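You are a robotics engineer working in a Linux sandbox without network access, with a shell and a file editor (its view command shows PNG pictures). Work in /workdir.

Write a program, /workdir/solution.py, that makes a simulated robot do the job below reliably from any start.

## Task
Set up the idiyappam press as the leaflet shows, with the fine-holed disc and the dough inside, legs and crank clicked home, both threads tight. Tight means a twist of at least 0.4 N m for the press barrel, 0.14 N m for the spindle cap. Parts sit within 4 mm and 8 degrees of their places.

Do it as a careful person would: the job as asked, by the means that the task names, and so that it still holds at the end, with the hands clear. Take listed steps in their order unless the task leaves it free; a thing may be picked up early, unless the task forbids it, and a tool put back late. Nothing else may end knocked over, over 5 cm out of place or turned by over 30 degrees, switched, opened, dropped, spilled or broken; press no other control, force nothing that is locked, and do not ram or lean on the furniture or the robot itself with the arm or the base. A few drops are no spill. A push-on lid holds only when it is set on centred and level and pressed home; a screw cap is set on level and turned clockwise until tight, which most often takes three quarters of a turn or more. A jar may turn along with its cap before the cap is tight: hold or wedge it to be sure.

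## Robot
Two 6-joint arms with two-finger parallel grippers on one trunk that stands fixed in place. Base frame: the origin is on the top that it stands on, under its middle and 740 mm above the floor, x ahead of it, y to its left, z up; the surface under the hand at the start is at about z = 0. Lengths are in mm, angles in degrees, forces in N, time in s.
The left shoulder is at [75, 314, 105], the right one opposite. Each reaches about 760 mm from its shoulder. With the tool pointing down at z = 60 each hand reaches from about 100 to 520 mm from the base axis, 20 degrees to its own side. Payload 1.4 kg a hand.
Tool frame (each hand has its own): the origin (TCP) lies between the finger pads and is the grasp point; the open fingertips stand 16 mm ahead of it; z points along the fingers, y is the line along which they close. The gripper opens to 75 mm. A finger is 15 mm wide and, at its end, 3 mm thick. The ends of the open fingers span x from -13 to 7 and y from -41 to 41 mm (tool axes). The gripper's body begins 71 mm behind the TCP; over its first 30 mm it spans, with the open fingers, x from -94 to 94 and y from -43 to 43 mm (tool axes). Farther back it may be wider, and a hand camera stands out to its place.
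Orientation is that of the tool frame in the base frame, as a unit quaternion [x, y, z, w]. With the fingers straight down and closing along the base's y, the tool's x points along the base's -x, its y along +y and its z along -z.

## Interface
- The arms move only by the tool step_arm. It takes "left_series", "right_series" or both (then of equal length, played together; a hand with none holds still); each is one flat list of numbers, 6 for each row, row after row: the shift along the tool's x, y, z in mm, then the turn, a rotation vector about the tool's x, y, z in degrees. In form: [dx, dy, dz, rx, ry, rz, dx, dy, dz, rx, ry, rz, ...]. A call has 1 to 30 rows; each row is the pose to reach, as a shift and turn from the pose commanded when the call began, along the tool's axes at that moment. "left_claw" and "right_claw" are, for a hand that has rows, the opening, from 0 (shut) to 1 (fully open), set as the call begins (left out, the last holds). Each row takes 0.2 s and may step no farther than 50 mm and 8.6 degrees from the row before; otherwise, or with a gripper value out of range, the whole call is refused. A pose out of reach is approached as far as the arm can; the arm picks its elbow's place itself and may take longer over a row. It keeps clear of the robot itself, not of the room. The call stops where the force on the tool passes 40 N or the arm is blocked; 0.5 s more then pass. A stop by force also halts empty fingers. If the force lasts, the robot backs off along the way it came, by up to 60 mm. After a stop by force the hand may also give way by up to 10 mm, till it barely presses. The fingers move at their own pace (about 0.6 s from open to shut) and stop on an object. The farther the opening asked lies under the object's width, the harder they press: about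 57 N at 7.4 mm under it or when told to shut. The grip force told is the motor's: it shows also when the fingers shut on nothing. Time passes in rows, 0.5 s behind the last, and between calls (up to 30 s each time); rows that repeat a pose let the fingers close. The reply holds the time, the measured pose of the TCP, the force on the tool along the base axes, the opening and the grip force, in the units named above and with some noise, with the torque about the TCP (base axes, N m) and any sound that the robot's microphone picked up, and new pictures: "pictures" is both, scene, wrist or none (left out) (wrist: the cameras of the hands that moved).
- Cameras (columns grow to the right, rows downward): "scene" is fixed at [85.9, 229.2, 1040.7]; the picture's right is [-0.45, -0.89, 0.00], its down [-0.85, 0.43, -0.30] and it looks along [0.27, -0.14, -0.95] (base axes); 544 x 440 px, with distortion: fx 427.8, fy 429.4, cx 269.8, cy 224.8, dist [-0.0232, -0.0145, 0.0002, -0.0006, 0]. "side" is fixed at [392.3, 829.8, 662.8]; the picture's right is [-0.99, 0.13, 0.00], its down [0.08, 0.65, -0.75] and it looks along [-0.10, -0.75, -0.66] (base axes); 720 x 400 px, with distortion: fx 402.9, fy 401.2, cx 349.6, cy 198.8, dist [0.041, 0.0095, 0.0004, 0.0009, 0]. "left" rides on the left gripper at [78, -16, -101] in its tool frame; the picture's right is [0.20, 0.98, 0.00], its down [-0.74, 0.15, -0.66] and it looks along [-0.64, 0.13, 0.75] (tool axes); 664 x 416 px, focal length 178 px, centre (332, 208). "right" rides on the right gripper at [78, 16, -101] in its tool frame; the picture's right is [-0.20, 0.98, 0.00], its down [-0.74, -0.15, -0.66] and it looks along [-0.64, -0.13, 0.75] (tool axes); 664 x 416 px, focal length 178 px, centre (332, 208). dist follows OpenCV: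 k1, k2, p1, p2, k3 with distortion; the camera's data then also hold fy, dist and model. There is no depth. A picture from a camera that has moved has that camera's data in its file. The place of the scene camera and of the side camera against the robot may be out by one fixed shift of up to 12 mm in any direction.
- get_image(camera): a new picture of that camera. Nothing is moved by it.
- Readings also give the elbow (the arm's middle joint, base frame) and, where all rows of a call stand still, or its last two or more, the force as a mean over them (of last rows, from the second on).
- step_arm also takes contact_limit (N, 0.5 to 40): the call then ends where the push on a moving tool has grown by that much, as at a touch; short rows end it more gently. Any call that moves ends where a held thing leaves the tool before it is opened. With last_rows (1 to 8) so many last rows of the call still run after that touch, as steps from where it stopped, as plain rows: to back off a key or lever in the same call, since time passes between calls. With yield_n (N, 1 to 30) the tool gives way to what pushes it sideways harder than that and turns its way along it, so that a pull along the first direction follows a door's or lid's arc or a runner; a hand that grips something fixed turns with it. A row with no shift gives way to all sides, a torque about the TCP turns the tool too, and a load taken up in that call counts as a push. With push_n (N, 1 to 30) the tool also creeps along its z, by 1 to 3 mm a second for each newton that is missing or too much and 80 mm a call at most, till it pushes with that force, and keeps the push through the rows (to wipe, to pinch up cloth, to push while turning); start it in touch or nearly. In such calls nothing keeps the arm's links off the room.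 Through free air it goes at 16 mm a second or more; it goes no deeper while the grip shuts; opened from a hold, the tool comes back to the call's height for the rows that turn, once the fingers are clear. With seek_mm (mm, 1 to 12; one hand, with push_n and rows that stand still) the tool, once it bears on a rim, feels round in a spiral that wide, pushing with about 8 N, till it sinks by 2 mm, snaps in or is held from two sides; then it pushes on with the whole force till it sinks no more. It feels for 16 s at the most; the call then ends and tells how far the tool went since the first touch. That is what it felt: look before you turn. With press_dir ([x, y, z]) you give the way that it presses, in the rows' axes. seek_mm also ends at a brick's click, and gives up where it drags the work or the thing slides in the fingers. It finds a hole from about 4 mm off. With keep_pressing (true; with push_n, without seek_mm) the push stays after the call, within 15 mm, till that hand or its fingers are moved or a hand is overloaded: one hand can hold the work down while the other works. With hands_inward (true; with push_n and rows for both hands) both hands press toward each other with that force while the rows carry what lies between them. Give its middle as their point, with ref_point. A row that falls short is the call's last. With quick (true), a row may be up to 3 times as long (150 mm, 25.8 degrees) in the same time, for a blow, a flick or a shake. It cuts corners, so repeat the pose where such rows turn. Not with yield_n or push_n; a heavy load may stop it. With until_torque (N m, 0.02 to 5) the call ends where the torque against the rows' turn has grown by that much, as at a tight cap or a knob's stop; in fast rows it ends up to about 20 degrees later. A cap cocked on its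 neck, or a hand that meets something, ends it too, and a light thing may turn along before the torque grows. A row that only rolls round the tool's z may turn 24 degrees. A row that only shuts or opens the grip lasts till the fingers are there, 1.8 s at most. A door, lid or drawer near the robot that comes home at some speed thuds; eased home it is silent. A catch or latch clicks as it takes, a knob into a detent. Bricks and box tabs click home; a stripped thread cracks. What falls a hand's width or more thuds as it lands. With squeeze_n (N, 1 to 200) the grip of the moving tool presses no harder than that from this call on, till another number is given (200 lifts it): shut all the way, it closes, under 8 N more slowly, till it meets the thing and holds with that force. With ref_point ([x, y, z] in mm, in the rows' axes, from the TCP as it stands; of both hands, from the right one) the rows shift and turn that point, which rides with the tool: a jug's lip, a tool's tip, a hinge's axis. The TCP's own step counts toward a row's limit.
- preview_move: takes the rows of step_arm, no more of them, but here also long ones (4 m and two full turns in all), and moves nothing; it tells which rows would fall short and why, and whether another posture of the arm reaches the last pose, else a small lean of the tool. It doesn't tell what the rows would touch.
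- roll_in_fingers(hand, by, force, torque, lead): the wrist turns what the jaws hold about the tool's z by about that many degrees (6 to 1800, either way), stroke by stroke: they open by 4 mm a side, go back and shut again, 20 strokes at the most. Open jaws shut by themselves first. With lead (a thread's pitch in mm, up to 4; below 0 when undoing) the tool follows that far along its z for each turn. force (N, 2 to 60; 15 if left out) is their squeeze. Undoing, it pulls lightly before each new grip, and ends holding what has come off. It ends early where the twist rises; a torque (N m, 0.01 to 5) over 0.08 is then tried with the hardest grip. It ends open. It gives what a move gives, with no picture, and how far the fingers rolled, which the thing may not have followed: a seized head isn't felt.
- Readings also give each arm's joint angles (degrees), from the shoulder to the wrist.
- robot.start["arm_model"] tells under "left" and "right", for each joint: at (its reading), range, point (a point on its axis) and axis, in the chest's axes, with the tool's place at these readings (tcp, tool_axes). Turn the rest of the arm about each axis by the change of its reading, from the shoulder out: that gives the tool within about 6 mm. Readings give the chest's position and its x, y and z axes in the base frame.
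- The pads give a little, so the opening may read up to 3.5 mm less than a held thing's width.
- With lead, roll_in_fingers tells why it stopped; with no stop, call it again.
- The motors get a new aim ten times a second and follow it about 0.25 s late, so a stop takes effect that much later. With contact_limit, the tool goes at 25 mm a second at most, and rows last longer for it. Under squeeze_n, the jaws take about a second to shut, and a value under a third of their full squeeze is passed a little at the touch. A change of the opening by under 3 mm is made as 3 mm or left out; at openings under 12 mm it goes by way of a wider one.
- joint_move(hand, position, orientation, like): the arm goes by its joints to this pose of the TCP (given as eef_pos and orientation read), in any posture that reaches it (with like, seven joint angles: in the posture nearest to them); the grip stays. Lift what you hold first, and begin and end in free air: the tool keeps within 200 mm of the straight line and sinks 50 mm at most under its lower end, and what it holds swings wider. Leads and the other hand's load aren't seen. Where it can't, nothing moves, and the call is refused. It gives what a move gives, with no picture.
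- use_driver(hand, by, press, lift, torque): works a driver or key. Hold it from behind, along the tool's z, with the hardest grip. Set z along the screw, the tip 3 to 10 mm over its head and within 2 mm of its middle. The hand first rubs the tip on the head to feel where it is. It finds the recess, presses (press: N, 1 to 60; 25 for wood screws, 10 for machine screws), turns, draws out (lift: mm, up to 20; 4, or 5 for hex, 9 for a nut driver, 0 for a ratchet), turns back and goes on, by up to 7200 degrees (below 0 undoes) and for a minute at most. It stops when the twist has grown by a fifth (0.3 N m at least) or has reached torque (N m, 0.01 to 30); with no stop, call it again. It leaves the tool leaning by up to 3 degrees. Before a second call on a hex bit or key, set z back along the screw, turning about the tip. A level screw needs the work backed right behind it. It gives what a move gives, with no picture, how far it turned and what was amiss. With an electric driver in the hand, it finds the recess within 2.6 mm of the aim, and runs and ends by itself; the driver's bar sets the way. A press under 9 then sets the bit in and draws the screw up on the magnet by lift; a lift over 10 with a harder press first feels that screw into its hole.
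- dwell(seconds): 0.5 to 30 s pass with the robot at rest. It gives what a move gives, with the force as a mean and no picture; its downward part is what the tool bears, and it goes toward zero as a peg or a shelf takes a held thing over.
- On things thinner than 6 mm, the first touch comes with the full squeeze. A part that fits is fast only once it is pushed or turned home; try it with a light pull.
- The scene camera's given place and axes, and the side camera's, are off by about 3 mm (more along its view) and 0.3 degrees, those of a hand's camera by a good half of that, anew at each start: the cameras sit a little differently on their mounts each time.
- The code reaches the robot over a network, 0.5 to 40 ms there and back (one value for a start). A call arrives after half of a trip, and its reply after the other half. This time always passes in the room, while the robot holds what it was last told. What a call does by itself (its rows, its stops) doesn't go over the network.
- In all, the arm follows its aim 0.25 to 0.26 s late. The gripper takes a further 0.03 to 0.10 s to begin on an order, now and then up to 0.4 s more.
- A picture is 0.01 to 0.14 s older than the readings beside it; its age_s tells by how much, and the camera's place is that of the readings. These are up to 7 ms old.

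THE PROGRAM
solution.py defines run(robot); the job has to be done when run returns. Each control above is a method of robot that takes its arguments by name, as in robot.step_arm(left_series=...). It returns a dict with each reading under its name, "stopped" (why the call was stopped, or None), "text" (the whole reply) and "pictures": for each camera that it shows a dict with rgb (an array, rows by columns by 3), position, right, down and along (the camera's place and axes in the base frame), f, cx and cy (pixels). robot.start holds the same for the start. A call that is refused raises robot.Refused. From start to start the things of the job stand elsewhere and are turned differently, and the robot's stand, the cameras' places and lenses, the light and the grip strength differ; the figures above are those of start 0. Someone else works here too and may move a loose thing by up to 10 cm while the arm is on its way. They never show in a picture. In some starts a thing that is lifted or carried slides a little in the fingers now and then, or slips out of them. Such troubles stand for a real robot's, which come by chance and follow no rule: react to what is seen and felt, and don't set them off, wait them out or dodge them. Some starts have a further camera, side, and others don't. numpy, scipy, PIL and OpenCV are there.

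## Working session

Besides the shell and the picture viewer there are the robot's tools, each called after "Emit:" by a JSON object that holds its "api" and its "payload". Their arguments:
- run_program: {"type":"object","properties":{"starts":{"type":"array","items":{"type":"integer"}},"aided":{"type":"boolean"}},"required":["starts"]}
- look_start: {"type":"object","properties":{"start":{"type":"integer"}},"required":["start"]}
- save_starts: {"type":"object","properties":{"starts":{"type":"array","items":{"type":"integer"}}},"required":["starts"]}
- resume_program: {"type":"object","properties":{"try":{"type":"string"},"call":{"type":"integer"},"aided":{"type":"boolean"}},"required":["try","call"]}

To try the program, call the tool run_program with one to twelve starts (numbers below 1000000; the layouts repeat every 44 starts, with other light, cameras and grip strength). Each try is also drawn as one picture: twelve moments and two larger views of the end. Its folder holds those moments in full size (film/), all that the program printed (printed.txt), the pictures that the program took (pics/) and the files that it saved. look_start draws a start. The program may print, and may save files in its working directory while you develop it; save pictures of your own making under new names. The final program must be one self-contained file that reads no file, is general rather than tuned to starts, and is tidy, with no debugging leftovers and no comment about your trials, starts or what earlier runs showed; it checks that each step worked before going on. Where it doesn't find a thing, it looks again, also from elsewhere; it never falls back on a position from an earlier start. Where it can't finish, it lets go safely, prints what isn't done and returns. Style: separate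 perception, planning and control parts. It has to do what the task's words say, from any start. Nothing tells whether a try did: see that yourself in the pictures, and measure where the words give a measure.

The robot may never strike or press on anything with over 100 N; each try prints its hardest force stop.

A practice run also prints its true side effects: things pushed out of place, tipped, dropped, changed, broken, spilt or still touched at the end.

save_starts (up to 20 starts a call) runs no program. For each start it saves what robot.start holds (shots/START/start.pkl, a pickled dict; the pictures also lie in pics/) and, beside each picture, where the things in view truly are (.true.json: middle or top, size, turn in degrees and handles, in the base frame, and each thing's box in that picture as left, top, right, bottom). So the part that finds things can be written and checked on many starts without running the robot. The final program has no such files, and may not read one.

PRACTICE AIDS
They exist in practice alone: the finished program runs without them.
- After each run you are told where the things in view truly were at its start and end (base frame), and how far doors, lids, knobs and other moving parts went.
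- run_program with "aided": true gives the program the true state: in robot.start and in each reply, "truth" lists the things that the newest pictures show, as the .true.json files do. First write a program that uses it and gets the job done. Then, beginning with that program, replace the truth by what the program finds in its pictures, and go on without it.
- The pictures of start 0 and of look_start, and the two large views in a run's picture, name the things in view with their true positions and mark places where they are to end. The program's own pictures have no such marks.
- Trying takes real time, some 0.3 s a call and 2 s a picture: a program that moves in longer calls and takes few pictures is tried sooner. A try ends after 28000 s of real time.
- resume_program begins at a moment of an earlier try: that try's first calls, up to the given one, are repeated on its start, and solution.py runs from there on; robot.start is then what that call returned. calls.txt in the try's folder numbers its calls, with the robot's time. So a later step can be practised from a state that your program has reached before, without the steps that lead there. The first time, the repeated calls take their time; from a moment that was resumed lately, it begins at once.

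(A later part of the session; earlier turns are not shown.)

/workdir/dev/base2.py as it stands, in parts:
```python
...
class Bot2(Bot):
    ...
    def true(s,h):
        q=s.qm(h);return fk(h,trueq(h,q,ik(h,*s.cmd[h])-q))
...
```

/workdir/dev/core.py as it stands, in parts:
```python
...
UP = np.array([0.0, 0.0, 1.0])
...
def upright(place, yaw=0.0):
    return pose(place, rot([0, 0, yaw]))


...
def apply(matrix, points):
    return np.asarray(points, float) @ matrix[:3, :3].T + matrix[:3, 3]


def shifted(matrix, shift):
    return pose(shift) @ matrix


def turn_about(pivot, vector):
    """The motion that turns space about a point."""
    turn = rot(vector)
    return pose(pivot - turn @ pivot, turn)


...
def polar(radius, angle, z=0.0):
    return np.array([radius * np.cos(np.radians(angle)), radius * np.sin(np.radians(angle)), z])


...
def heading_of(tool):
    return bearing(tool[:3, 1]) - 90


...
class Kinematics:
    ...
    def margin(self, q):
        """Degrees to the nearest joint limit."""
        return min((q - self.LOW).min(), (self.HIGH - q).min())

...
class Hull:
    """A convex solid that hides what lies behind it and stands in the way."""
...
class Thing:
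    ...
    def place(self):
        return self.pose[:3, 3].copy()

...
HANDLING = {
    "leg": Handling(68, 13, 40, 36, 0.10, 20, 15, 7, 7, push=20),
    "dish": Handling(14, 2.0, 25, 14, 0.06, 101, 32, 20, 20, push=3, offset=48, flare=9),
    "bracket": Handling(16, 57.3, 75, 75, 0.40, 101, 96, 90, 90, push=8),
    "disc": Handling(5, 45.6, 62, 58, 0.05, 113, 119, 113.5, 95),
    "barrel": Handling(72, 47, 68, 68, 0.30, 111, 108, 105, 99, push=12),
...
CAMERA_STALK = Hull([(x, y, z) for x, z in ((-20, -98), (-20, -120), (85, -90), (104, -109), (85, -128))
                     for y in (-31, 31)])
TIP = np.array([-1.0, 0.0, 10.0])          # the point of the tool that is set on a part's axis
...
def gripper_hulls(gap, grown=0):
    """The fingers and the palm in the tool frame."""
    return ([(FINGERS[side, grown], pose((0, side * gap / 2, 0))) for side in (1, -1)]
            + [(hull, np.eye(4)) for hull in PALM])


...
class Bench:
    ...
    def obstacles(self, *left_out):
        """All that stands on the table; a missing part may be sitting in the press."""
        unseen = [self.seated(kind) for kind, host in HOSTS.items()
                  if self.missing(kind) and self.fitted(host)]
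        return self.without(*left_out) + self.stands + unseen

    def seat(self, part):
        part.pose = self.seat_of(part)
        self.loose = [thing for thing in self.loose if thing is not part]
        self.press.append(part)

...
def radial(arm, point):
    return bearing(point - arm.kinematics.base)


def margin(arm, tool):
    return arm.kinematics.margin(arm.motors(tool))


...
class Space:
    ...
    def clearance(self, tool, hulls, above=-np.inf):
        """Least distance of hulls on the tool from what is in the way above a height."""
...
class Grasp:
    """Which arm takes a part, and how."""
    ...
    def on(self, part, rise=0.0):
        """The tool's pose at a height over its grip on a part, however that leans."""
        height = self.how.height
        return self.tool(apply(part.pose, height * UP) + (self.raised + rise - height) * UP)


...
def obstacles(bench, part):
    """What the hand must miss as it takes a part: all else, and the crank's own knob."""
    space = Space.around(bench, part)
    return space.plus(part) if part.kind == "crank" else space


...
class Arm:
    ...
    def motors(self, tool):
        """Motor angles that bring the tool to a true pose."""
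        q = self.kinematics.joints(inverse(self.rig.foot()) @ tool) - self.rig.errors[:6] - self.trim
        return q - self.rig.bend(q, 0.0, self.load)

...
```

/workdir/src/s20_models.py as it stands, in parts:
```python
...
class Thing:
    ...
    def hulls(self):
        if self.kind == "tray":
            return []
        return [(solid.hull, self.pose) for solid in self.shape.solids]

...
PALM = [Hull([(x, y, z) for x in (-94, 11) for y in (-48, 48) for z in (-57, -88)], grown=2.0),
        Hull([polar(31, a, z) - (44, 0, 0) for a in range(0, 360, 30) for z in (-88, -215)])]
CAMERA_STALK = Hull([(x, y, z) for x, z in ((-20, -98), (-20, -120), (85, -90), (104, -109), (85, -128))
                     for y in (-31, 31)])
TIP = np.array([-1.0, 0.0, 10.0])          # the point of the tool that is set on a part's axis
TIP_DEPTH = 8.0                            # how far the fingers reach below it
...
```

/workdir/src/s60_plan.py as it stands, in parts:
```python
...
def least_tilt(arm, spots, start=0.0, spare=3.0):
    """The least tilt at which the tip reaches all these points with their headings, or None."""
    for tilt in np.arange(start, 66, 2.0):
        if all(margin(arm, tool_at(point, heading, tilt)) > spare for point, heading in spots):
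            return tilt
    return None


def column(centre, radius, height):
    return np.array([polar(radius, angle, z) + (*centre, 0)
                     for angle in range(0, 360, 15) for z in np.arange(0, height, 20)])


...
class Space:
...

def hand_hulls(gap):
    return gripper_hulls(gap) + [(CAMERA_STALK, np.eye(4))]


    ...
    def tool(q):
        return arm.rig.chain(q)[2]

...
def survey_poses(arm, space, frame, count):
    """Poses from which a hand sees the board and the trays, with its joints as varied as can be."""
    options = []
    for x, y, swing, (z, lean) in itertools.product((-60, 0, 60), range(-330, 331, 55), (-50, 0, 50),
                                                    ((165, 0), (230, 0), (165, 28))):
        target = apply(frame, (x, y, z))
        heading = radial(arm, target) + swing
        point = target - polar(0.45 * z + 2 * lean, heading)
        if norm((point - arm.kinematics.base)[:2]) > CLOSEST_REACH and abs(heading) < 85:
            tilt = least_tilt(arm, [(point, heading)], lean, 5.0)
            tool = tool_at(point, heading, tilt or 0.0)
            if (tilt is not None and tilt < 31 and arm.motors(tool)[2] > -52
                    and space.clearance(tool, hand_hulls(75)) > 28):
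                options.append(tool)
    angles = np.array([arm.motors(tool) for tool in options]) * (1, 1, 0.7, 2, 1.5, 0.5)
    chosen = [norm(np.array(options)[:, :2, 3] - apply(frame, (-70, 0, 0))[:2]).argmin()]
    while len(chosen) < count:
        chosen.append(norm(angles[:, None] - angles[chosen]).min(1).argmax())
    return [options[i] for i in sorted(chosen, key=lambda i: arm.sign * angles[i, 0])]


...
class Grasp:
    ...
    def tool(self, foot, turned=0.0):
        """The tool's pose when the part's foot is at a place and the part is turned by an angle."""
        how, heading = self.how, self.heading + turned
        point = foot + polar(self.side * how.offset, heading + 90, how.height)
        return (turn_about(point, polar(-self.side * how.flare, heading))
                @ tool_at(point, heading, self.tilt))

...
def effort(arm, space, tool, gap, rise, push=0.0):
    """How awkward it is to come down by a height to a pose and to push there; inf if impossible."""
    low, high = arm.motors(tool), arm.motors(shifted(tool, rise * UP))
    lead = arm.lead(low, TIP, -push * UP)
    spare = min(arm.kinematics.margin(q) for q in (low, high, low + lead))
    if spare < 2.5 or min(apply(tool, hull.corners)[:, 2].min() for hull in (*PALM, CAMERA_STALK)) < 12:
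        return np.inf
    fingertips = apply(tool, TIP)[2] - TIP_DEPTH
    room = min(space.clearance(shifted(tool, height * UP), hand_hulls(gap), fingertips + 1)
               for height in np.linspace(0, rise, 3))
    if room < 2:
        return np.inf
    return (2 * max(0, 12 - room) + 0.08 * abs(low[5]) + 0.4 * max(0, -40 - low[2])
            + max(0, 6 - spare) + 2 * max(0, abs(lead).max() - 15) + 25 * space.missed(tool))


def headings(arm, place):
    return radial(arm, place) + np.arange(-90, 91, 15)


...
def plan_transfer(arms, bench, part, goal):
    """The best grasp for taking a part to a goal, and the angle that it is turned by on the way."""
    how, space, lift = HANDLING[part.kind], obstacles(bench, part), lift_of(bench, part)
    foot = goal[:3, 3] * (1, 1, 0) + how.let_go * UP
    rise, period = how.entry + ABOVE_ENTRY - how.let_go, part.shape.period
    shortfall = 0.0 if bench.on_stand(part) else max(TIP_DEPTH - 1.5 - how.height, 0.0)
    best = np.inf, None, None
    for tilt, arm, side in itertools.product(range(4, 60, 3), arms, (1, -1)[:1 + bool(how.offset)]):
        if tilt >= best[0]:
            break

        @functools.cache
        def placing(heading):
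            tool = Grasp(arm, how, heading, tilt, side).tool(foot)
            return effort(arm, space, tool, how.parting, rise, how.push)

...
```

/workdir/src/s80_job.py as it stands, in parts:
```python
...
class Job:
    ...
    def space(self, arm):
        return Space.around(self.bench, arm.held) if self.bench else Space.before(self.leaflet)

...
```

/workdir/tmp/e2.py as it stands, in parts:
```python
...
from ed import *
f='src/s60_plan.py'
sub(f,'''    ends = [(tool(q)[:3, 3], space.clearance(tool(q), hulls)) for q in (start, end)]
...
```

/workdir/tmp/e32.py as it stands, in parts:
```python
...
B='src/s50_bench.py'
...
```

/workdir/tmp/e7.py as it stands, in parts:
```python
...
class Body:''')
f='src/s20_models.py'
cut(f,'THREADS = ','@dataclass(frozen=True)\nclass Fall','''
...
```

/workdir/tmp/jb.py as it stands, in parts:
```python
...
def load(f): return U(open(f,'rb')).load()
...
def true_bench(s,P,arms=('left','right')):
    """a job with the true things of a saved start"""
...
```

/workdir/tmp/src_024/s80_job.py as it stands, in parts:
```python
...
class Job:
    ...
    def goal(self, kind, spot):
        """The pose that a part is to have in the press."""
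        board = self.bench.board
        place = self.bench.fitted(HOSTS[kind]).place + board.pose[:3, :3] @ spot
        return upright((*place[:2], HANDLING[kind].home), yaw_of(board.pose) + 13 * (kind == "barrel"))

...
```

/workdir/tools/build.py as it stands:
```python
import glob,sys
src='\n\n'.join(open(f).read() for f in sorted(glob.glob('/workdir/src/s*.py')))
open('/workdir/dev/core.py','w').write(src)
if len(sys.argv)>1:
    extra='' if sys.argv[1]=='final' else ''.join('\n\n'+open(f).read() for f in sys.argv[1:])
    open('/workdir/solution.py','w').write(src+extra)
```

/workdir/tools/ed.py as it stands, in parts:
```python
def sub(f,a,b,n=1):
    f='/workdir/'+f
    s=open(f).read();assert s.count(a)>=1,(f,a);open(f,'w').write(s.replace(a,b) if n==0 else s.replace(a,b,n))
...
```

```bash
cd /workdir && cat src/s80_job.py; cat tmp/k5.py; cat tmp/jb.py; cat dev/wrap.py
```

```text
# ======================================================================================
# The job
# ======================================================================================

ATTEMPTS = 8               # at one step
MOST_TURN = 1700.0         # of a thread before it counts as not taking
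HOPS = [np.zeros(3)] * 2 + [polar(1.5, angle) for angle in (0, 180, 90, 270)]    # aims round a goal


class Job:
    """Builds the press step by step, and checks each step."""

    def __init__(self, robot):
        self.body = Body(robot)
        self.arms = []                     # those that have room to work
        self.leaflet, self.bench = None, None
        self.out = None                    # the arm that is away from its rest
        self.tight = set()                 # the kinds of parts that have been screwed tight
        self.setbacks = collections.Counter()

    # ---- getting about ----

    def space(self, arm):
        return Space.around(self.bench, arm.held) if self.bench else Space.before(self.leaflet)

    def travel(self, arm, tool, gap=None):
        """Takes a hand through free air to a pose; the other one makes way first."""
        if self.out not in (None, arm):
            self.park()
        self.out = arm
        if arm.adrift:
            arm.anchor()
        arm.trim = np.zeros(6)
        hulls = hand_hulls(max(arm.gap, gap or 0))
        if arm.held:
            hulls += Thing(arm.held.kind, arm.grip).hulls()
        corners = route(arm, self.space(arm), hulls, arm.aim, arm.aim_for(tool))
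        arm.follow(corners, 28 if arm.held else 45, rest=2, gap=gap)

    def park(self):
        if self.out:
            self.travel(self.out, rest_pose(self.out))
            self.out = None

    # ---- looking over the table ----

    def look_round(self, arm, bench, count):
        views = []
        for tool in survey_poses(arm, self.space(arm), bench.frame, count):
            self.travel(arm, tool, Arm.OPENING)
            views.append(arm.view())
        self.park()
        return views

    def clear_the_view(self):
        """Learns from the leaflet where the wall is, and takes the arms that have room to their rest."""
        scene = self.body.scene()
        scene.rig.learn_table([scene], grid(((100, -400), (400, 400)), 20.0))
        places = grid(((250, -450), (700, 450)), 8.0)
        self.leaflet = find_leaflet([scene], places, range(-60, 61, 3))[1]
        self.arms = [arm for arm in self.body.arms if has_room(arm, self.leaflet)]
        for arm in self.arms:
            if arm.adrift:
                arm.aim = arm.motors(shifted(arm.tool, 15 * UP))
            self.travel(arm, rest_pose(arm))
            self.out = None

    def survey(self):
        """Finds the things, and by them the errors of the cameras and the arms."""
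        self.clear_the_view()
        scene = self.body.scene()
        bench, views = Bench(scene, self.leaflet), []
        for arm in self.arms:
            taken = self.look_round(arm, bench, 20 // len(self.arms) + self.setbacks.total())
            bench.calibrate(arm.rig, taken, scene)
            views += taken
        rigs = [scene.rig] + [arm.rig for arm in self.arms]
        bench.find_trays_again([scene, *views])
        bench.adjust([scene, *views], (4, 3, 2), rigs)
        bench.find_kit(views)
        bench.adjust([scene, *views], (3, 2, 1.5), rigs)
        bench.choose_disc(views)
        bench.note_stands()
        bench.find_leaflet_again([scene, *views])
        self.bench = bench

    def look_again(self, count):
        views = [view for arm in self.arms
                 for view in self.look_round(arm, self.bench, count // len(self.arms))]
        self.bench.take_stock(views, self.body.scene())

    # ---- taking a part ----

    def take(self, grasp, part):
        """Comes down on a part, looking twice on the way, grips it and lifts it free."""
        arm, how = grasp.arm, grasp.how
        lift = lift_of(self.bench, part)
        self.travel(arm, grasp.on(part, lift), how.opening)
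        view = arm.view()
        self.bench.sight_part(view, part)
        self.bench.sight_neighbours(view, part)
        for height in (*np.arange(lift, 30, -15)[1:], 22, 10):
            arm.approach(grasp.on(part, height))
        self.bench.sight_part(arm.view(), part)
        arm.approach(grasp.on(part, 5))
        if settled := arm.settle(grasp.on(part)):
            arm.set_fingers(0, how.squeeze)
        if not (settled and arm.grips(how.width)):
            self.bench.misses.append(grasp.on(part))
            raise Setback(f"the fingers miss the {part.kind}")
        arm.hold(part, how)
        arm.rise(lift)
        arm.check_grip(part.kind, how.width)

    @staticmethod
    def sight_grip(arm, view, doubt=False):
        """Refits the part in the fingers; tells whether it shows there."""
        masks, view.own_hulls = view.own_hulls, gripper_hulls(arm.gap + 2)
        quality, grip = sight_held(view, arm.held.kind, arm.taken, doubt)
        view.own_hulls = masks
        if shows := quality > GLIMPSED + 0.03:
            arm.grip = grip
        arm.held.pose = view.tool @ arm.grip
        return shows

    def put_down(self, arm, end):
        """Brings the held part over a pose, lowers it till it touches, and lets go."""
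        def tool(height):
            return shifted(end, height * UP) @ inverse(arm.grip)

        part, lift = arm.held, lift_of(self.bench, Thing(arm.held.kind, end))
        self.travel(arm, tool(lift))
        view = arm.view()
        self.sight_grip(arm, view)
        self.bench.sight(view, self.bench.trays, np.zeros(6), [part])
        for height in (*np.arange(lift - 5, 6, -5), 3, 0, -2):
            arm.approach(tool(height), arm.grip[:3, 3])
            if arm.foot_height() > end[2, 3] + height + 3.5:
                break
        part.pose = end
        arm.let_go(arm.how.parting)
        arm.rise(lift)

    # ---- setting it in ----

    def aim_in(self, arm, yaw, height):
        """The tool's pose that has the held part upright over its goal, its foot at a height."""
        goal = self.bench.goal(arm.held.kind)
        if arm.held.kind == "bracket":
            yaw += wrap(yaw_of(goal) - yaw, 120)
        return upright((*goal[:2, 3], height), yaw) @ inverse(arm.grip)

    def sight_both(self, arm, doubt):
        """Refits the held part and the press in one picture."""
        arm.check_grip(arm.held.kind, arm.how.width)
        view = arm.view()
        if not self.sight_grip(arm, view, doubt):
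            raise Setback(f"the {arm.held.kind} does not show in the fingers")
        self.bench.sight_press(view, [arm.held])

    def set_in(self, arm, yaw):
        """Brings the held part into its place, lets go, and checks that it is there."""
        part, how = arm.held, HANDLING[arm.held.kind]
        top, tool = how.entry + ABOVE_ENTRY, functools.partial(self.aim_in, arm, yaw)
        for attempt, hop in enumerate(HOPS):
            self.travel(arm, tool(top))
            self.body.heard = ""
            self.sight_both(arm, attempt % 2)
            for height in (10, 5):
                arm.approach(shifted(tool(how.entry + height), hop), arm.grip[:3, 3])
            self.sight_both(arm, attempt % 2)
            if self.lower(arm, lambda height: shifted(tool(height), hop)):
                if part.kind not in CLICKING or self.click(arm, tool(how.home), how.push):
                    break
            arm.rise(top - arm.foot_height())
        else:
            raise Setback(f"the {part.kind} does not go in")
        part.pose = arm.tool @ arm.grip
        self.bench.seat(part)
        arm.let_go(how.parting)
        arm.rise(max(top - how.let_go, 25))
        self.bench.confirm(arm.view(), part)

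    @staticmethod
    def lower(arm, tool):
        """Lowers the held part into the press, pushing where it catches; tells whether it went in."""
        how = HANDLING[arm.held.kind]
        start = how.entry + 5
        for height in np.linspace(start, how.let_go, 1 + int(np.ceil((start - how.let_go) / 6)))[1:]:
            if arm.foot_height() > height + 1.5 or height == how.let_go:
                arm.approach(tool(height), arm.grip[:3, 3])
            level = arm.foot_height()
            for force in range(3, min(how.push, 12) + 1, 3):
                if arm.foot_height() > max(height + 3, level - 2.5):
                    arm.press([tool(level - 2)], force, rest=2)
            if arm.foot_height() > max(height + 5.5, level - 2.5):
                return level < how.inside
        if how.let_go == how.home or arm.held.kind in THREADS:
            arm.press([tool(how.let_go)], min(how.push, 6), rest=2)
        return arm.foot_height() < how.inside

    def click(self, arm, tool, usual):
        """Pushes harder and harder; tells whether the held part was heard to snap home."""
        with contextlib.suppress(Stopped):
            for force in (10, *np.arange(usual - 6, usual + 7, 3)):
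                if "snap" not in self.body.heard and arm.force[2] < 33:
                    arm.press([tool], force, rest=2)
        return "snap" in self.body.heard

    def look_inside(self, kind):
        """Looks whether a part that is nowhere else has fallen into its place in the press."""
        how, part = HANDLING[kind], Thing(kind, self.bench.goal(kind))
        above = Thing(kind, shifted(part.pose, (how.entry + ABOVE_ENTRY - how.home) * UP))
        grasp = plan_regrip(self.arms, self.bench, above, 0.0)
        self.travel(grasp.arm, grasp.tool(above.place), Arm.OPENING)
        view = grasp.arm.view()
        self.bench.sight_press(view)
        return self.bench.find_inside(view, kind)

    def fit_part(self, kind):
        """Fetches the next part of a kind from wherever it is, and sets it in."""
        parts = [thing for thing in self.bench.loose if thing.kind == kind]
        if self.bench.missing(kind) and (kind == "leg" or not parts) and self.look_inside(kind):
            return
        if not parts:
            raise Setback(f"the {kind} is not to be found")
        part = min(parts, key=lambda thing: (not self.bench.on_board(thing), thing.place[0]))
        if part.fallen:
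            self.right(part)
            return
        grasp, turn = plan_transfer(self.arms, self.bench, part, self.bench.goal(kind))
        self.take(grasp, part)
        self.set_in(grasp.arm, yaw_of(part.pose) + turn)

    def right(self, part):
        """Takes up a fallen part; unless it can go straight in, it is put down to be taken anew."""
        grasp, end = plan_righting(self.arms, self.bench, part)
        self.take(grasp, part)
        if self.bench.on_board(end):
            self.set_in(grasp.arm, yaw_of(end.pose))
        else:
            self.put_down(grasp.arm, end.pose)
            raise Setback(f"the {part.kind} had fallen over")

    # ---- screwing ----

    def screw(self, kind):
        """Turns a part clockwise, stroke by stroke, till the twist tells that it is tight."""
        part, how, thread = self.bench.fitted(kind)[0], HANDLING[kind], THREADS[kind]
        grasp = plan_regrip(self.arms, self.bench, part, thread.push, STROKE)
        arm, gauge, turned = grasp.arm, TwistGauge(thread.twist), 0.0
        self.travel(arm, grasp.tool(part.place + 25 * UP), how.opening)
        self.bench.sight_press(arm.view())
        arm.approach(grasp.tool(part.place + 12 * UP))
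        while turned < MOST_TURN:
            for height in (4, 1, 0):
                arm.approach(grasp.tool(part.place + height * UP))
            arm.set_fingers(0)
            arm.check_grip(kind, how.width)
            start = heading_of(arm.tool)
            angle = self.stroke(grasp, part, gauge, turned)
            centre = apply(arm.tool, TIP)
            arm.let_go(how.opening)
            made = wrap(start - heading_of(arm.tool))
            turned += made
            height = max(how.let_go - PITCH * turned / 360, how.home)
            part.pose = upright((*part.place[:2], height), yaw_of(part.pose) - made)
            if gauge.tight:
                break
            arm.go([grasp.tool(part.place + 6 * UP, -back) for back in np.linspace(angle, 0, 7)])
        else:
            raise Setback(f"the {kind} does not get tight")
        self.tight.add(kind)
        arm.rise(25)
        self.bench.sight_screwed(arm.view(), part, centre)

    @staticmethod
    def stroke(grasp, part, gauge, turned):
        """Turns the gripped part by one stroke, more slowly toward the thread's end; gives the angle."""
        arm, angle = grasp.arm, 0.0
        while angle < STROKE + 10 * gauge.binding and not gauge.tight:
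            step = 2.0 if gauge.binding else 8.0 if turned + angle > 850 else 24.0
            push = THREADS[part.kind].push if gauge.binding else 4.5
            foot = np.r_[part.place[:2], apply(arm.tool, TIP)[2] - grasp.how.height]
            tools = [grasp.tool(foot, -ahead) for ahead in np.arange(angle + step, angle, -8)[::-1]]
            arm.press(tools, push, 24.0, rest=2)
            gauge.read(arm.torque[2])
            angle += step
        return angle

    # ---- the order of things ----

    def remaining(self):
        """The steps that are still to do, each as its name and its action."""
        if self.bench is None:
            yield "look over the table", self.survey
        for kind in HOSTS:
            names = ["leg 1", "leg 2", "leg 3"] if kind == "leg" else [f"the {kind}"]
            for name in names[len(self.bench.fitted(kind)) if self.bench else 0:]:
                yield f"set in {name}", functools.partial(self.fit_part, kind)
            if kind in THREADS and kind not in self.tight:
                yield f"screw the {kind} tight", functools.partial(self.screw, kind)

    def withdraw(self):
        """Puts back what the working hand still holds, and takes the hand out of the way."""
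        arm = self.out
        if arm and arm.held and arm.held in self.bench.loose and arm.gap > 0.4:
            arm.held.pose = arm.tool @ arm.grip
            arm.rise(lift_of(self.bench, arm.held))
            self.put_down(arm, arm.source)
        elif arm:
            arm.held = None
            if arm.shut:
                arm.let_go(arm.gap + 15)
            arm.rise(HOVER)
        self.park()

    def work(self):
        """Goes through the steps; after a setback it takes stock of the table before it goes on."""
        upset = False
        while step := next(self.remaining(), None):
            name, action = step
            try:
                if upset:
                    self.withdraw()
                    if self.bench:
                        self.look_again(10 + 2 * (self.setbacks[name] % 4))
                else:
                    action()
                upset = False
            except (Setback, np.linalg.LinAlgError) as setback:
                print(f"Setback ({name}): {setback}")
                upset = True
                self.setbacks[name] += 1
                if self.setbacks[name] == ATTEMPTS:
                    return
        self.park()


def run(robot):
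    job = Job(robot)
    try:
        job.work()
    except Exception as error:
        print(f"Broken off: {error!r}")
    for _ in range(3):
        with contextlib.suppress(Setback):
            job.withdraw()
    undone = [name for name, _ in job.remaining()]
    print("Not done: " + ", ".join(undone) if undone else "The press is set up.")
import sys;sys.path.insert(0,'tmp')
from jb import *
j=true_bench(27,upright((586,198,0),-45.3));B=j.bench
print([(t.kind,t.place.round().tolist(),round(yaw_of(t.pose))) for t in B.things],[a.name for a in j.arms])
pickle.dump((j.arms and None,B),open('/dev/null','wb'))
print([(apply(t,TIP).round().tolist(),round(heading_of(t)),round(tilt_of(t))) for t in survey_poses(j.arms[0],Space.before(j.leaflet),B.frame,20)])
for k in ['leg']*3+list(HOSTS)[1:]:
    p=min([t for t in B.loose if t.kind==k],key=lambda t:t.place[0]);d=norm((p.place-j.arms[0].kinematics.base)[:2])
    try: g,turn=plan_transfer(j.arms,B,p,B.goal(k));print(k,round(d),'tilt',g.tilt,'swing',round(g.heading-radial(g.arm,p.place)),'turn',round(turn),g.side,g.arm.motors(g.on(p)).round())
    except Setback: print(k,round(d),' NONE')
    p.pose=B.goal(k);B.seat(p)
    if k in THREADS:
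        try: g=plan_regrip(j.arms,B,p,THREADS[k].push,STROKE);print('  screw',g.tilt)
        except Setback: print('  (NONE)')
        p.pose=upright((*p.place[:2],HANDLING[k].home))
import sys;sys.path.insert(0,'/workdir/tools')
from dv import *
import core
class U(pickle.Unpickler):
    def find_class(s,mod,name):
        return getattr(core,name) if hasattr(core,name) and not mod.startswith(('numpy','collections','builtins')) else super().find_class(mod,name)
def load(f): return U(open(f,'rb')).load()
def calls(d):
    f=open(f'/workdir/runs/{d}/rec.pkl','rb');R={}
    while True:
        try: n,name,kw,r=pickle.load(f)
        except EOFError: return R
        R[n]=(name,kw,r)
def can(r,h):
    sg=1 if h=='right' else -1
    return (np.array(r[h+'_joint angles'])[[0,1,3,4,5,6]]-(0,0,90,0,90,0))*(sg,1,1,1,sg,sg)
def true_bench(s,P,arms=('left','right')):
    """a job with the true things of a saved start"""
    T={}
    for f in glob.glob(f'/workdir/shots/{s}/pics/*.true.json'):
        L=json.load(open(f));L=L if isinstance(L,list) else next(v for v in L.values() if isinstance(v,list))
        for t in L: T[t['name'],tuple(t['centre'])]=t
    S=pickle.load(open(f'/workdir/shots/{s}/start.pkl','rb'))
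    class R: start=S
    j=Job(R);p=S['pictures']['scene'];v=View(p,Rig(camera_pose(p)));b=Bench(v,Thing('leaflet',P));th=from_truth(T.values())
    off=[t for t in th if t.kind=='board'][0].place-b.board.place
    for t in b.things: t.pose=shifted(t.pose,off)
    b.loose=[t for t in th if t.kind in KIT and (t.kind!='disc' or 'fine' in t.name)];b.spares=[t for t in th if t.kind=='disc' and 'fine' not in t.name]
    b.note_stands();j.bench=b;j.arms=[a for a in j.body.arms if has_room(a,b.leaflet)];j.leaflet=b.leaflet
    return j
# ---------------- development wrapper (never part of the final file) ----------------
import os, pickle, time, traceback, sys, json
np.set_printoptions(precision=1, suppress=True, linewidth=220)
NAMES={'round press board':'board','noodle dish':'dish','three-cornered bracket':'bracket','rice dough roll':'dough','brass piston':'piston','press leg':'leg','press barrel':'barrel','spindle cap':'cap','press crank':'crank','dark tray':'tray','fine-holed disc':'disc','slotted disc':'disc','star-holed disc':'disc'}
class D: n=0;truth=[];job=None;depth=0;clock=0;views=0;rec=None
def say(*a):
    with open('out.txt','a') as f: print(f'{D.n:4d}','  '*D.depth,*[round(float(x),2) if isinstance(x,(float,np.floating)) else x for x in a],file=f)
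def true_place(t):
    k=NAMES[t['name']];P=upright([*t['centre'][:2],t['foot_top_z'][0]],t['yaw'])
    return (P@pose([{'barrel':-21.5,'crank':-27}.get(k,0),-15.5*(k=='bracket'),0]))[:3,3]
def vs(th):
    c=[t for t in D.truth if NAMES.get(t['name'])==th.kind]
    if not c: return f'{th.kind}@{th.place}'
    t=min(c,key=lambda t:norm(true_place(t)-th.place))
    return f"{th.kind}@{th.place} err{th.place-true_place(t)} yaw{wrap(yaw_of(th.pose)-t['yaw'],th.shape.period or 1e-3):.1f} tilt {lean_of(th.pose):.1f}/{t.get('tilt')}"
class Proxy:
    def __init__(s,robot): s._r=robot;s.start=robot.start;s.Refused=robot.Refused
    def __getattr__(s,name):
        def f(**kw):
            D.n+=1
            try: r=getattr(s._r,name)(**kw)
            except s.Refused as e: say('REFUSED',name,e);raise
            if r.get('truth') and name=='get_image': D.truth=r['truth']
            D.clock=r.get('clock',D.clock)
            ex=[l for l in r['text'].split('\n') if not l.startswith(('left_','right_','chest','clock')) and 'joints allow' not in l]
            if name!='get_image' and ex: say('>',ex)
            pickle.dump((D.n,name,kw,{k:v for k,v in r.items() if k not in('pictures','text')}),D.rec);D.rec.flush()
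            return r
        return f
def hook(cls,name,before=None,after=None,nest=False):
    g=getattr(cls,name) if cls else globals()[name]
    def f(*a,**k):
        if before: before(*a,**k)
        D.depth+=nest
        try: r=g(*a,**k)
        finally: D.depth-=nest
        if after: after(r,*a,**k)
        return r
    setattr(cls,name,f) if cls else globals().__setitem__(name,f)
def snap(f,extra=None):
    j=D.job;r=j.body.robot;j.body.robot=None
    pickle.dump((D.n,j,extra),open(f,'wb'));j.body.robot=r
def saved_view(v,arm):
    j=D.job;os.makedirs('views',exist_ok=True)
    things=[(t.kind,t.pose) for t in j.bench.things] if j.bench else []
    pickle.dump(dict(n=D.n,arm=arm.name,links=arm.links(),trim=arm.trim,gap=arm.gap,mount=arm.rig.mount,errors=arm.rig.errors,tints=arm.rig.table_tints,things=things,press=[t in j.bench.press for t in j.bench.things] if j.bench else [],held=(j.bench.things.index(arm.held),arm.taken) if arm.held else None,truth=D.truth,f=v.focal,c=v.centre,dist=v.dist),open(f'views/{D.n}.pkl','wb'))
hook(Arm,'view',after=saved_view)
hook(Arm,'approach',after=lambda r,a,T,p=TIP,*x,**k:say('approach z',apply(T,p)[2],'miss',apply(a.tool,p)-apply(T,p),rotvec(a.tool[:3,:3]@T[:3,:3].T),'F',a.force,'gap',a.gap))
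hook(Arm,'press',after=lambda r,a,T,F,*x,**k:say('press',F,'hd',heading_of(T[-1]),'lag',wrap(heading_of(a.tool)-heading_of(T[-1])),'miss',apply(a.tool,TIP)-apply(T[-1],TIP),'z',(a.tool@a.grip)[2,3] if a.held else apply(a.tool,TIP)[2],'F',a.force,'M',a.torque[2],'gap',a.gap))
hook(Arm,'set_fingers',after=lambda r,a,g,*x,**k:say('fingers',g,'->',a.gap))
hook(Job,'travel',after=lambda r,j,a,T,*x,**k:say('travel',a.name,apply(T,TIP),round(heading_of(T)),round(tilt_of(T)),'gap',a.gap))
hook(Bench,'sight',after=lambda r,b,v,S,*x:say('sight_press' if S[0].kind=='board' else 'sight_part',r,vs(S[0]),*(('|',vs(S[-1])) if len(S)>1 else ()),'trim',v.jitter*10))
hook(Bench,'sight_fitted',after=lambda r,b,v,p,*x:say('sight_fitted',r,vs(p),'off',p.place-b.seat_of(p)[:3,3]))
hook(None,'sight_held',after=lambda r,v,k,g,d:say('sight_held',r[0],(v.tool@r[1]-v.tool@g)[:3,3],rotvec(v.tool@r[1]@inverse(v.tool@g))))
def slide(r,j,a,*x):
    t=[t for t in D.truth if NAMES.get(t['name'])==a.held.kind];b=[t for t in D.truth if t['name']=='round press board']
    if not t or not b: return
    t=min(t,key=lambda t:norm(true_place(t)-a.held.place));off=j.bench.board.place-true_place(b[0]);P=a.tool@a.taken
    mid=np.array((0,0,47*(a.held.kind=='leg')));e=rot([0,0,heading_of(a.tool)]).T@(true_place(t)+off+mid-apply(P,mid))
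    G=a.tool@a.grip;say('TRUE-taken',e,'tilt',t['tilt'],lean_of(P),'TRUE-grip',rot([0,0,heading_of(a.tool)]).T@(true_place(t)+off+mid-apply(G,mid)),lean_of(G))
    if norm(e)>(7 if a.held.kind=='dish' else 4.5): print('SLID?',D.n,a.held.kind,e,t['tilt'])
hook(Job,'sight_both',after=slide)
hook(Job,'survey',after=lambda r,j:[say('found',vs(t)) for t in j.bench.things]+[say(a.name,a.rig.errors) for a in j.arms]+[say('cpu',time.process_time())])
def begin(j,kind):
    n=len(j.bench.press)-1+len(j.tight);say('=== STEP',n,kind,'clock',D.clock,'cpu',time.process_time())
    if not os.path.exists(f'step{n}.pkl'): snap(f'step{n}.pkl')
hook(Job,'fit_part',before=begin);hook(Job,'screw',before=begin)
hook(Job,'put_down',before=lambda j,a,e:say('PUT DOWN',e[:3,3],lean_of(e)))
def stock(j,c):
    D.before={id(t):t for t in j.bench.things};say('LOOK AGAIN',c)
def stocked(r,j,c):
    say('stock cpu',time.process_time(),'missing',{k:j.bench.missing(k) for k in KIT if j.bench.missing(k)})
    for t in j.bench.things:
        if id(t) not in D.before or t.kind=='board': say('NEW',vs(t))
    for t in D.truth:
        if t.get('tilt',0)>5 and t['name'] in NAMES: say('TIPPED',t['name'],t['centre'],t['tilt'],t['foot_top_z']);print('TIPPED',D.n,t['name'],t['centre'],t['tilt'])
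hook(Job,'look_again',before=stock,after=stocked)
hook(Bench,'take_stock',before=lambda b,V,S:pickle.dump((b,V,D.truth,S),open(f'stock{D.n}.pkl','wb')))
_init=Setback.__init__
def _setback(s,*a): Exception.__init__(s,*a);say('!!! SETBACK',*a)
Setback.__init__=_setback
_work=Job.work
def work(j):
    try: _work(j);say('END clock',D.clock,'cpu',time.process_time())
    except Exception: say(traceback.format_exc());snap('fail.pkl');raise
Job.work=work
_run,_Job=run,Job
def run(robot):
    D.rec=open('rec.pkl','wb');p=Proxy(robot)
    sys.modules['__main__'].__dict__.update({k:v for k,v in globals().items() if isinstance(v,type)})
    import types;m=types.ModuleType(Job.__module__);m.__dict__.update(globals());sys.modules[Job.__module__]=m
    init=Job.__init__
    def new(j,r):
        D.job=j
        if os.path.exists('/workdir/dev/resume.json') and 'scene' not in robot.start.get('pictures',{}):
            d,first=json.load(open('/workdir/dev/resume.json'))
            D.n,old,_=pickle.load(open(f'/workdir/runs/{d}/step{first}.pkl','rb'));j.__dict__.update(old.__dict__);j.body.robot=r
        else: init(j,r)
    Job.__init__=new
    try: _run(p)
    finally: Job.__init__=init
def routed(c,arm,space,hulls,a,b):
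    w=[a,*c];m=min(space.clearance(arm.rig.chain(p+(q-p)*s)[2],hulls) for p,q in zip(w,w[1:]) for s in np.linspace(0,1,9))
    if m<4 and D.job.bench: say('TIGHT ROUTE',m,len(c))
hook(None,'route',after=routed)
```

```bash
cd /workdir && ls shots/27/pics && export OMP_NUM_THREADS=1 && python tools/build.py && python tmp/k5.py
```

```text
000_left.json
000_left.png
000_left.true.json
000_right.json
000_right.png
000_right.true.json
000_scene.json
000_scene.png
000_scene.true.json
000_side.json
000_side.png
000_side.true.json
[('tray', [242.0, 101.0, -0.0], 43), ('tray', [619.0, 532.0, -0.0], 28), ('board', [437.0, 289.0, 0.0], -139), ('dish', [675.0, 608.0, 4.0], -152), ('bracket', [536.0, 545.0, 4.0], -152), ('disc', [195.0, 182.0, 14.0], -137), ('dough', [320.0, 176.0, 4.0], -137), ('piston', [260.0, 126.0, 4.0], -137), ('leg', [757.0, 495.0, 7.0], -152), ('leg', [709.0, 469.0, 7.0], -152), ('leg', [660.0, 444.0, 7.0], -152), ('barrel', [376.0, 112.0, 4.0], -137), ('cap', [277.0, 20.0, 4.0], -137), ('crank', [201.0, 72.0, 4.0], -137), ('disc', [253.0, 236.0, 14.0], -137), ('disc', [136.0, 128.0, 14.0], -137)] ['left']
[([402.0, 517.0, 165.0], -32, 28), ([302.0, 423.0, 165.0], -45, 28), ([511.0, 509.0, 165.0], 25, 28), ([376.0, 417.0, 165.0], -39, 14), ([507.0, 378.0, 165.0], -47, 30), ([373.0, 383.0, 230.0], 15, 20), ([507.0, 379.0, 165.0], 10, 28), ([386.0, 348.0, 165.0], 8, 28), ([484.0, 379.0, 165.0], 68, 26), ([292.0, 322.0, 230.0], 5, 22), ([483.0, 320.0, 165.0], 3, 16), ([338.0, 258.0, 165.0], -79, 28), ([307.0, 237.0, 165.0], 49, 10), ([302.0, 245.0, 165.0], -76, 12), ([399.0, 223.0, 165.0], 54, 28), ([332.0, 196.0, 165.0], -21, 6), ([248.0, 194.0, 165.0], -29, 28), ([250.0, 77.0, 165.0], 12, 10), ([204.0, 77.0, 165.0], -57, 6), ([240.0, 84.0, 165.0], 21, 28)]
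leg 617 tilt 43 swing 0 turn -36 1 [ 13.  51. -42.  37.   0.   0.]
leg 671 tilt 55 swing 0 turn -53 1 [ 15.  55. -42.  21.  -0.  -0.]
leg 724  NONE
dish 688  NONE
bracket 535 tilt 22 swing 0 turn 13 1 [ 27.  52. -39.  54.  -0.  -0.]
disc 179 tilt 4 swing -45 turn 84 1 [-47. -13.  47.  52.   3.  39.]
barrel 368 tilt 16 swing 15 turn 11 1 [-31.  15.   5.  54.  -4. -15.]
  screw 25
dough 288 tilt 25 swing 0 turn 24 1 [-25.  -9.  39.  35.  -0.   0.]
piston 265 tilt 19 swing 0 turn 39 1 [-41.  -7.  42.  35.   0.  -0.]
cap 354 tilt 19 swing 0 turn 51 1 [-52.  13.  23.  35.   0.   0.]
  screw 28
crank 268 tilt 34 swing 75 turn -2 1 [-72.   2.  37.  50. -34. -88.]
```

View /workdir/shots/27/pics/000_scene.png

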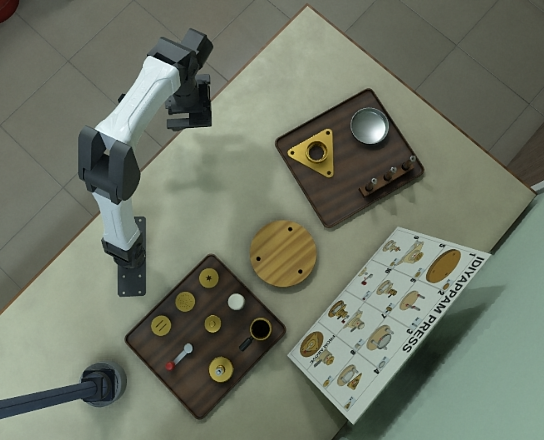

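```bash
cd /workdir && cat > tmp/k6.py <<'E'
import sys;sys.path.insert(0,'tmp')
from jb import *
j=true_bench(27,upright((586,198,0),-45.3));B=j.bench;arm=j.arms[0]
CAM=Hull([(85+x,-17.5+y,-109+z) for x in(-11,11) for y in(-11,11) for z in(-11,11)])
for k in ('dish','leg'):
    p=max([t for t in B.loose if t.kind==k],key=lambda t:t.place[0]);how=HANDLING[k];sp=obstacles(B,p)
    print(k,p.place)
    for side in ((1,-1) if how.offset else (1,)):
      for sw in range(-30,31,10):
        for tilt in range(30,90):
            g=Grasp(arm,how,radial(arm,p.place)+sw,tilt,side);T=g.on(p)
            if margin(arm,T)>2.5:
                print(side,sw,'tilt',tilt,'q',arm.motors(T).round(),'m45',round(margin(arm,g.on(p,45)),1),'m20',round(margin(arm,g.on(p,20)),1),'stalk z',round(apply(T,CAMERA_STALK.corners)[:,2].min(),1),'cam z',round(apply(T,CAM.corners)[:,2].min(),1),'cl stalk',round(sp.clearance(T,[(CAMERA_STALK,np.eye(4))],1),1),'cam',round(sp.clearance(T,[(CAM,np.eye(4))],1),1),'grip',round(sp.clearance(T,gripper_hulls(how.opening),apply(T,TIP)[2]-7),1));break
E
export OMP_NUM_THREADS=1; python tmp/k6.py
```

```text
dish [675. 608.   4.]
1 -30 tilt 73 q [ 39.  78. -61.   5.  43.   7.] m45 -10.4 m20 1.3 stalk z -51.7 cam z -41.4 cl stalk -12.8 cam 17.3 grip 38.7
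1 -20 tilt 64 q [ 37.  73. -58.  14.  31.   7.] m45 -10.4 m20 2.8 stalk z -28.5 cam z -20.3 cl stalk -16.7 cam 2.2 grip 43.7
1 -10 tilt 57 q [ 35.  71. -60.  22.  21.   3.] m45 -10.4 m20 -1.0 stalk z -9.8 cam z -3.2 cl stalk -14.9 cam -5.1 grip 55.6
1 0 tilt 52 q [ 34.  70. -61.  27.  11.  -3.] m45 -10.4 m20 -4.6 stalk z 3.8 cam z 9.2 cl stalk -12.5 cam -8.2 grip 61.7
1 10 tilt 49 q [ 32.  68. -58.  29.   2. -10.] m45 -10.4 m20 -0.2 stalk z 12.0 cam z 16.7 cl stalk -9.1 cam 5.5 grip 61.4
1 20 tilt 46 q [ 30.  70. -63.  36.  -6. -18.] m45 -10.4 m20 -10.4 stalk z 20.2 cam z 24.2 cl stalk -0.1 cam 0.9 grip 58.0
1 30 tilt 45 q [ 28.  70. -63.  39. -14. -27.] m45 -10.4 m20 -10.4 stalk z 22.9 cam z 26.7 cl stalk -0.7 cam 9.9 grip 48.3
-1 -30 tilt 45 q [ 25.  70. -63.  39.  14.  27.] m45 -10.4 m20 -10.4 stalk z 22.9 cam z 21.2 cl stalk 1.6 cam 6.3 grip 25.5
-1 -20 tilt 46 q [ 23.  70. -63.  36.   6.  18.] m45 -10.4 m20 -10.4 stalk z 20.2 cam z 18.7 cl stalk -3.9 cam -2.1 grip 24.8
-1 -10 tilt 49 q [ 21.  68. -58.  29.  -2.  10.] m45 -10.4 m20 -0.2 stalk z 12.0 cam z 11.2 cl stalk -7.4 cam 3.4 grip 25.8
-1 0 tilt 52 q [ 20.  70. -61.  27. -11.   3.] m45 -10.4 m20 -4.6 stalk z 3.8 cam z 3.7 cl stalk -6.3 cam -1.5 grip 22.3
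-1 10 tilt 57 q [ 18.  71. -60.  22. -21.  -3.] m45 -10.4 m20 -1.0 stalk z -9.8 cam z -8.7 cl stalk -9.9 cam 11.2 grip 14.3
-1 20 tilt 64 q [ 16.  73. -58.  14. -31.  -7.] m45 -10.4 m20 2.8 stalk z -28.5 cam z -25.8 cl stalk 1.9 cam 7.3 grip 3.6
-1 30 tilt 73 q [ 14.  78. -61.   5. -43.  -7.] m45 -10.4 m20 1.3 stalk z -51.7 cam z -46.9 cl stalk -7.8 cam 18.9 grip -15.6
leg [757. 495.   7.]
1 -30 tilt 73 q [ 23.  73. -63.  10.  36.  13.] m45 -10.4 m20 -10.4 stalk z 9.4 cam z 13.8 cl stalk 9.7 cam 17.6 grip -10.5
1 -20 tilt 68 q [ 21.  69. -60.  13.  23.  10.] m45 -10.4 m20 -4.3 stalk z 22.2 cam z 25.5 cl stalk 20.4 cam 25.0 grip -11.9
1 -10 tilt 65 q [ 18.  68. -60.  16.  11.   5.] m45 -10.4 m20 -7.8 stalk z 30.1 cam z 32.7 cl stalk 3.8 cam 13.9 grip -4.8
1 0 tilt 64 q [ 16.  68. -61.  17.  -0.   0.] m45 -10.4 m20 -10.4 stalk z 32.8 cam z 35.2 cl stalk -5.2 cam 11.5 grip 0.9
1 10 tilt 65 q [ 13.  68. -60.  16. -11.  -5.] m45 -10.4 m20 -7.8 stalk z 30.1 cam z 32.7 cl stalk -7.8 cam 9.8 grip 2.5
1 20 tilt 68 q [ 11.  69. -60.  13. -23. -10.] m45 -10.4 m20 -4.3 stalk z 22.2 cam z 25.5 cl stalk -8.3 cam 12.1 grip 2.8
1 30 tilt 73 q [  8.  73. -63.  10. -36. -13.] m45 -10.4 m20 -10.4 stalk z 9.4 cam z 13.8 cl stalk -2.1 cam 9.6 grip -3.0
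```

```bash
cd /workdir && cp -r src tmp/src_042a && cat > tmp/e.py <<'E'
import sys;sys.path.insert(0,'tools')
from ed import *
sub('src/s20_models.py','''CAMERA_STALK = Hull([(x, y, z) for x, z in ((-20, -98), (-20, -120), (85, -90), (104, -109), (85, -128))
                     for y in (-31, 31)])
''','''CAMERA_STALKS = {side: Hull([(-20, y, z) for y in (-20, 20) for z in (-98, -120)]
                            + [(x, side * y, z) for x, z in ((85, -90), (104, -109), (85, -128))
                               for y in (2, 32)]) for side in (1, -1)}
''')
f='src/s60_plan.py'
sub(f,'np.arange(start, 66, 2.0)','np.arange(start, 82, 2.0)')
sub(f,'''def column(centre''','''def within_reach(arm, tool):
    """A pose, leant further about the tip if the arm would not reach it otherwise; or None."""
    point, heading = apply(tool, TIP), heading_of(tool)
    leant = (turn_about(point, polar(-more, heading + 90)) @ tool for more in range(0, 40))
    return next((tool for tool in leant if margin(arm, tool) > 1.5), None)


def column(centre''')
sub(f,'''def hand_hulls(gap):
    return gripper_hulls(gap) + [(CAMERA_STALK, np.eye(4))]''','''def hand_hulls(arm, gap):
    return gripper_hulls(gap) + [(CAMERA_STALKS[arm.sign], np.eye(4))]''')
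sub(f,'hand_hulls(75)','hand_hulls(arm, 75)')
sub(f,'''    if spare < 2.5 or min(apply(tool, hull.corners)[:, 2].min() for hull in (*PALM, CAMERA_STALK)) < 12:
        return np.inf
    fingertips = apply(tool, TIP)[2] - TIP_DEPTH
    room = min(space.clearance(shifted(tool, height * UP), hand_hulls(gap), fingertips + 1)
''','''    hulls, fingertips = hand_hulls(arm, gap), apply(tool, TIP)[2] - TIP_DEPTH
    if spare < 2.5 or min(apply(tool, hull.corners)[:, 2].min() for hull, _ in hulls[2:]) < 12:
        return np.inf
    room = min(space.clearance(shifted(tool, height * UP), hulls, fingertips + 1)
''')
sub('src/s80_job.py','hand_hulls(max(','hand_hulls(arm, max(')
E
python tmp/e.py; grep -n "range(4, 60, 3)" src/*; sed -i 's/range(4, 60, 3)/TILTS/' src/s60_plan.py; sed -i 's/^STROKE = 96.0 .*/&\nTILTS = range(4, 77, 3)    # of the fingers, from straight down/' src/s60_plan.py; python tools/build.py; export OMP_NUM_THREADS=1; python tmp/k5.py | tail -13
cat > tmp/k7.py <<'E'
import sys;sys.path.insert(0,'tmp')
from jb import *
j=true_bench(27,upright((586,198,0),-45.3));B=j.bench;arm=j.arms[0]
for i in range(3):
    p=min([t for t in B.loose if t.kind=='leg'],key=lambda t:t.place[0]);p.pose=B.goal('leg');B.seat(p)
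p=[t for t in B.loose if t.kind=='dish'][0];how=HANDLING['dish'];sp=obstacles(B,p)
for side in (1,-1):
  for tilt in range(43,54,3):
    print(side,tilt,[round(effort(arm,sp,Grasp(arm,how,radial(arm,p.place)+sw,tilt,side,2).on(p),how.opening,3),1) for sw in range(-60,61,15)])
foot=B.goal('dish')[:3,3]
for side in (1,-1):
  for tilt in range(28,54,3):
    print('place',side,tilt,[round(effort(arm,sp,Grasp(arm,how,h,tilt,side).tool(foot),how.parting,96,3),1) for h in headings(arm,foot)])
E
python tmp/k7.py | sed 's/np.float64//g'
for s in 27 71 115 159; do python - <<E
import json,glob
L=json.load(open('/workdir/shots/$s/pics/000_scene.true.json'));L=L if isinstance(L,list) else next(v for v in L.values() if isinstance(v,list))
print([(t['name'],t['centre']) for t in L if t['name'] in('noodle dish','round press board')])
E
done
```

```text
src/s60_plan.py:256:    for tilt, arm, side in itertools.product(range(4, 60, 3), arms, (1, -1)[:1 + bool(how.offset)]):
src/s60_plan.py:288:    for tilt, arm in itertools.product(range(4, 60, 3), arms):
leg 617 tilt 43 swing 0 turn -36 1 [ 13.  51. -42.  37.   0.   0.]
leg 671 tilt 55 swing 0 turn -53 1 [ 15.  55. -42.  21.  -0.  -0.]
leg 724 tilt 70 swing 0 turn -65 1 [ 16.  61. -42.  -1.   0.   0.]
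dish 688 tilt 49 swing 30 turn -58 1 [ 28.  62. -47.  26. -16. -26.]
bracket 535 tilt 22 swing 0 turn 13 1 [ 27.  52. -39.  54.  -0.  -0.]
disc 179 tilt 4 swing 15 turn 24 1 [-39. -11.  46.  51.  -1. -13.]
barrel 368 tilt 16 swing 15 turn 11 1 [-31.  15.   5.  54.  -4. -15.]
  screw 25
dough 288 tilt 25 swing 0 turn 24 1 [-25.  -9.  39.  35.  -0.   0.]
piston 265 tilt 19 swing 0 turn 39 1 [-41.  -7.  42.  35.   0.  -0.]
cap 354 tilt 19 swing 0 turn 51 1 [-52.  13.  23.  35.   0.   0.]
  screw 28
crank 268 tilt 34 swing 75 turn -2 1 [-72.   2.  37.  50. -34. -88.]
1 43 [inf, inf, inf, inf, inf, inf, inf, inf, inf]
1 46 [inf, inf, inf, inf, inf, inf, (21.5), inf, inf]
1 49 [inf, inf, inf, inf, inf, inf, (20.6), (9.4), inf]
1 52 [inf, inf, inf, inf, inf, inf, inf, inf, inf]
-1 43 [inf, inf, inf, inf, inf, inf, inf, inf, inf]
-1 46 [inf, inf, inf, inf, inf, inf, inf, inf, inf]
-1 49 [inf, inf, inf, inf, inf, inf, inf, inf, inf]
-1 52 [inf, inf, inf, inf, inf, inf, inf, inf, inf]
place 1 28 [inf, inf, inf, inf, inf, inf, inf, inf, (11.4), inf, inf, inf, inf]
place 1 31 [inf, inf, inf, inf, inf, inf, inf, inf, (20.0), inf, inf, inf, inf]
place 1 34 [inf, inf, inf, inf, inf, inf, inf, inf, inf, inf, inf, inf, inf]
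place 1 37 [inf, inf, inf, inf, inf, inf, inf, inf, inf, inf, inf, inf, inf]
place 1 40 [inf, inf, inf, inf, inf, inf, inf, inf, inf, inf, inf, inf, inf]
place 1 43 [inf, inf, inf, inf, inf, inf, inf, inf, inf, inf, inf, inf, inf]
place 1 46 [inf, inf, inf, inf, inf, inf, inf, inf, inf, inf, inf, inf, inf]
place 1 49 [inf, inf, inf, inf, inf, inf, (20.2), inf, inf, inf, inf, inf, inf]
place 1 52 [inf, inf, inf, inf, inf, inf, (19.9), inf, inf, inf, inf, inf, inf]
place -1 28 [inf, inf, inf, inf, inf, (18.7), (17.2), inf, inf, inf, inf, inf, inf]
place -1 31 [inf, inf, inf, inf, inf, inf, (15.2), inf, inf, inf, inf, inf, inf]
place -1 34 [inf, inf, inf, inf, inf, inf, inf, inf, inf, inf, inf, inf, inf]
place -1 37 [inf, inf, inf, inf, inf, inf, inf, inf, inf, inf, inf, inf, inf]
place -1 40 [inf, inf, inf, inf, inf, inf, inf, inf, inf, inf, inf, inf, inf]
place -1 43 [inf, inf, inf, inf, inf, inf, inf, inf, inf, inf, inf, inf, inf]
place -1 46 [inf, inf, inf, inf, inf, inf, inf, inf, inf, inf, inf, inf, inf]
place -1 49 [inf, inf, inf, inf, inf, inf, inf, inf, inf, inf, inf, inf, inf]
place -1 52 [inf, inf, inf, inf, inf, inf, inf, inf, inf, inf, inf, inf, inf]
[('round press board', [437.0, 289.0, 10.0]), ('noodle dish', [675.0, 608.0, 14.0])]
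[('round press board', [437.0, 289.0, 10.0]), ('noodle dish', [675.0, 608.0, 14.0])]
[('round press board', [437.0, 289.0, 10.0]), ('noodle dish', [675.0, 608.0, 14.0])]
[('round press board', [437.0, 289.0, 10.0]), ('noodle dish', [675.0, 608.0, 14.0])]
```

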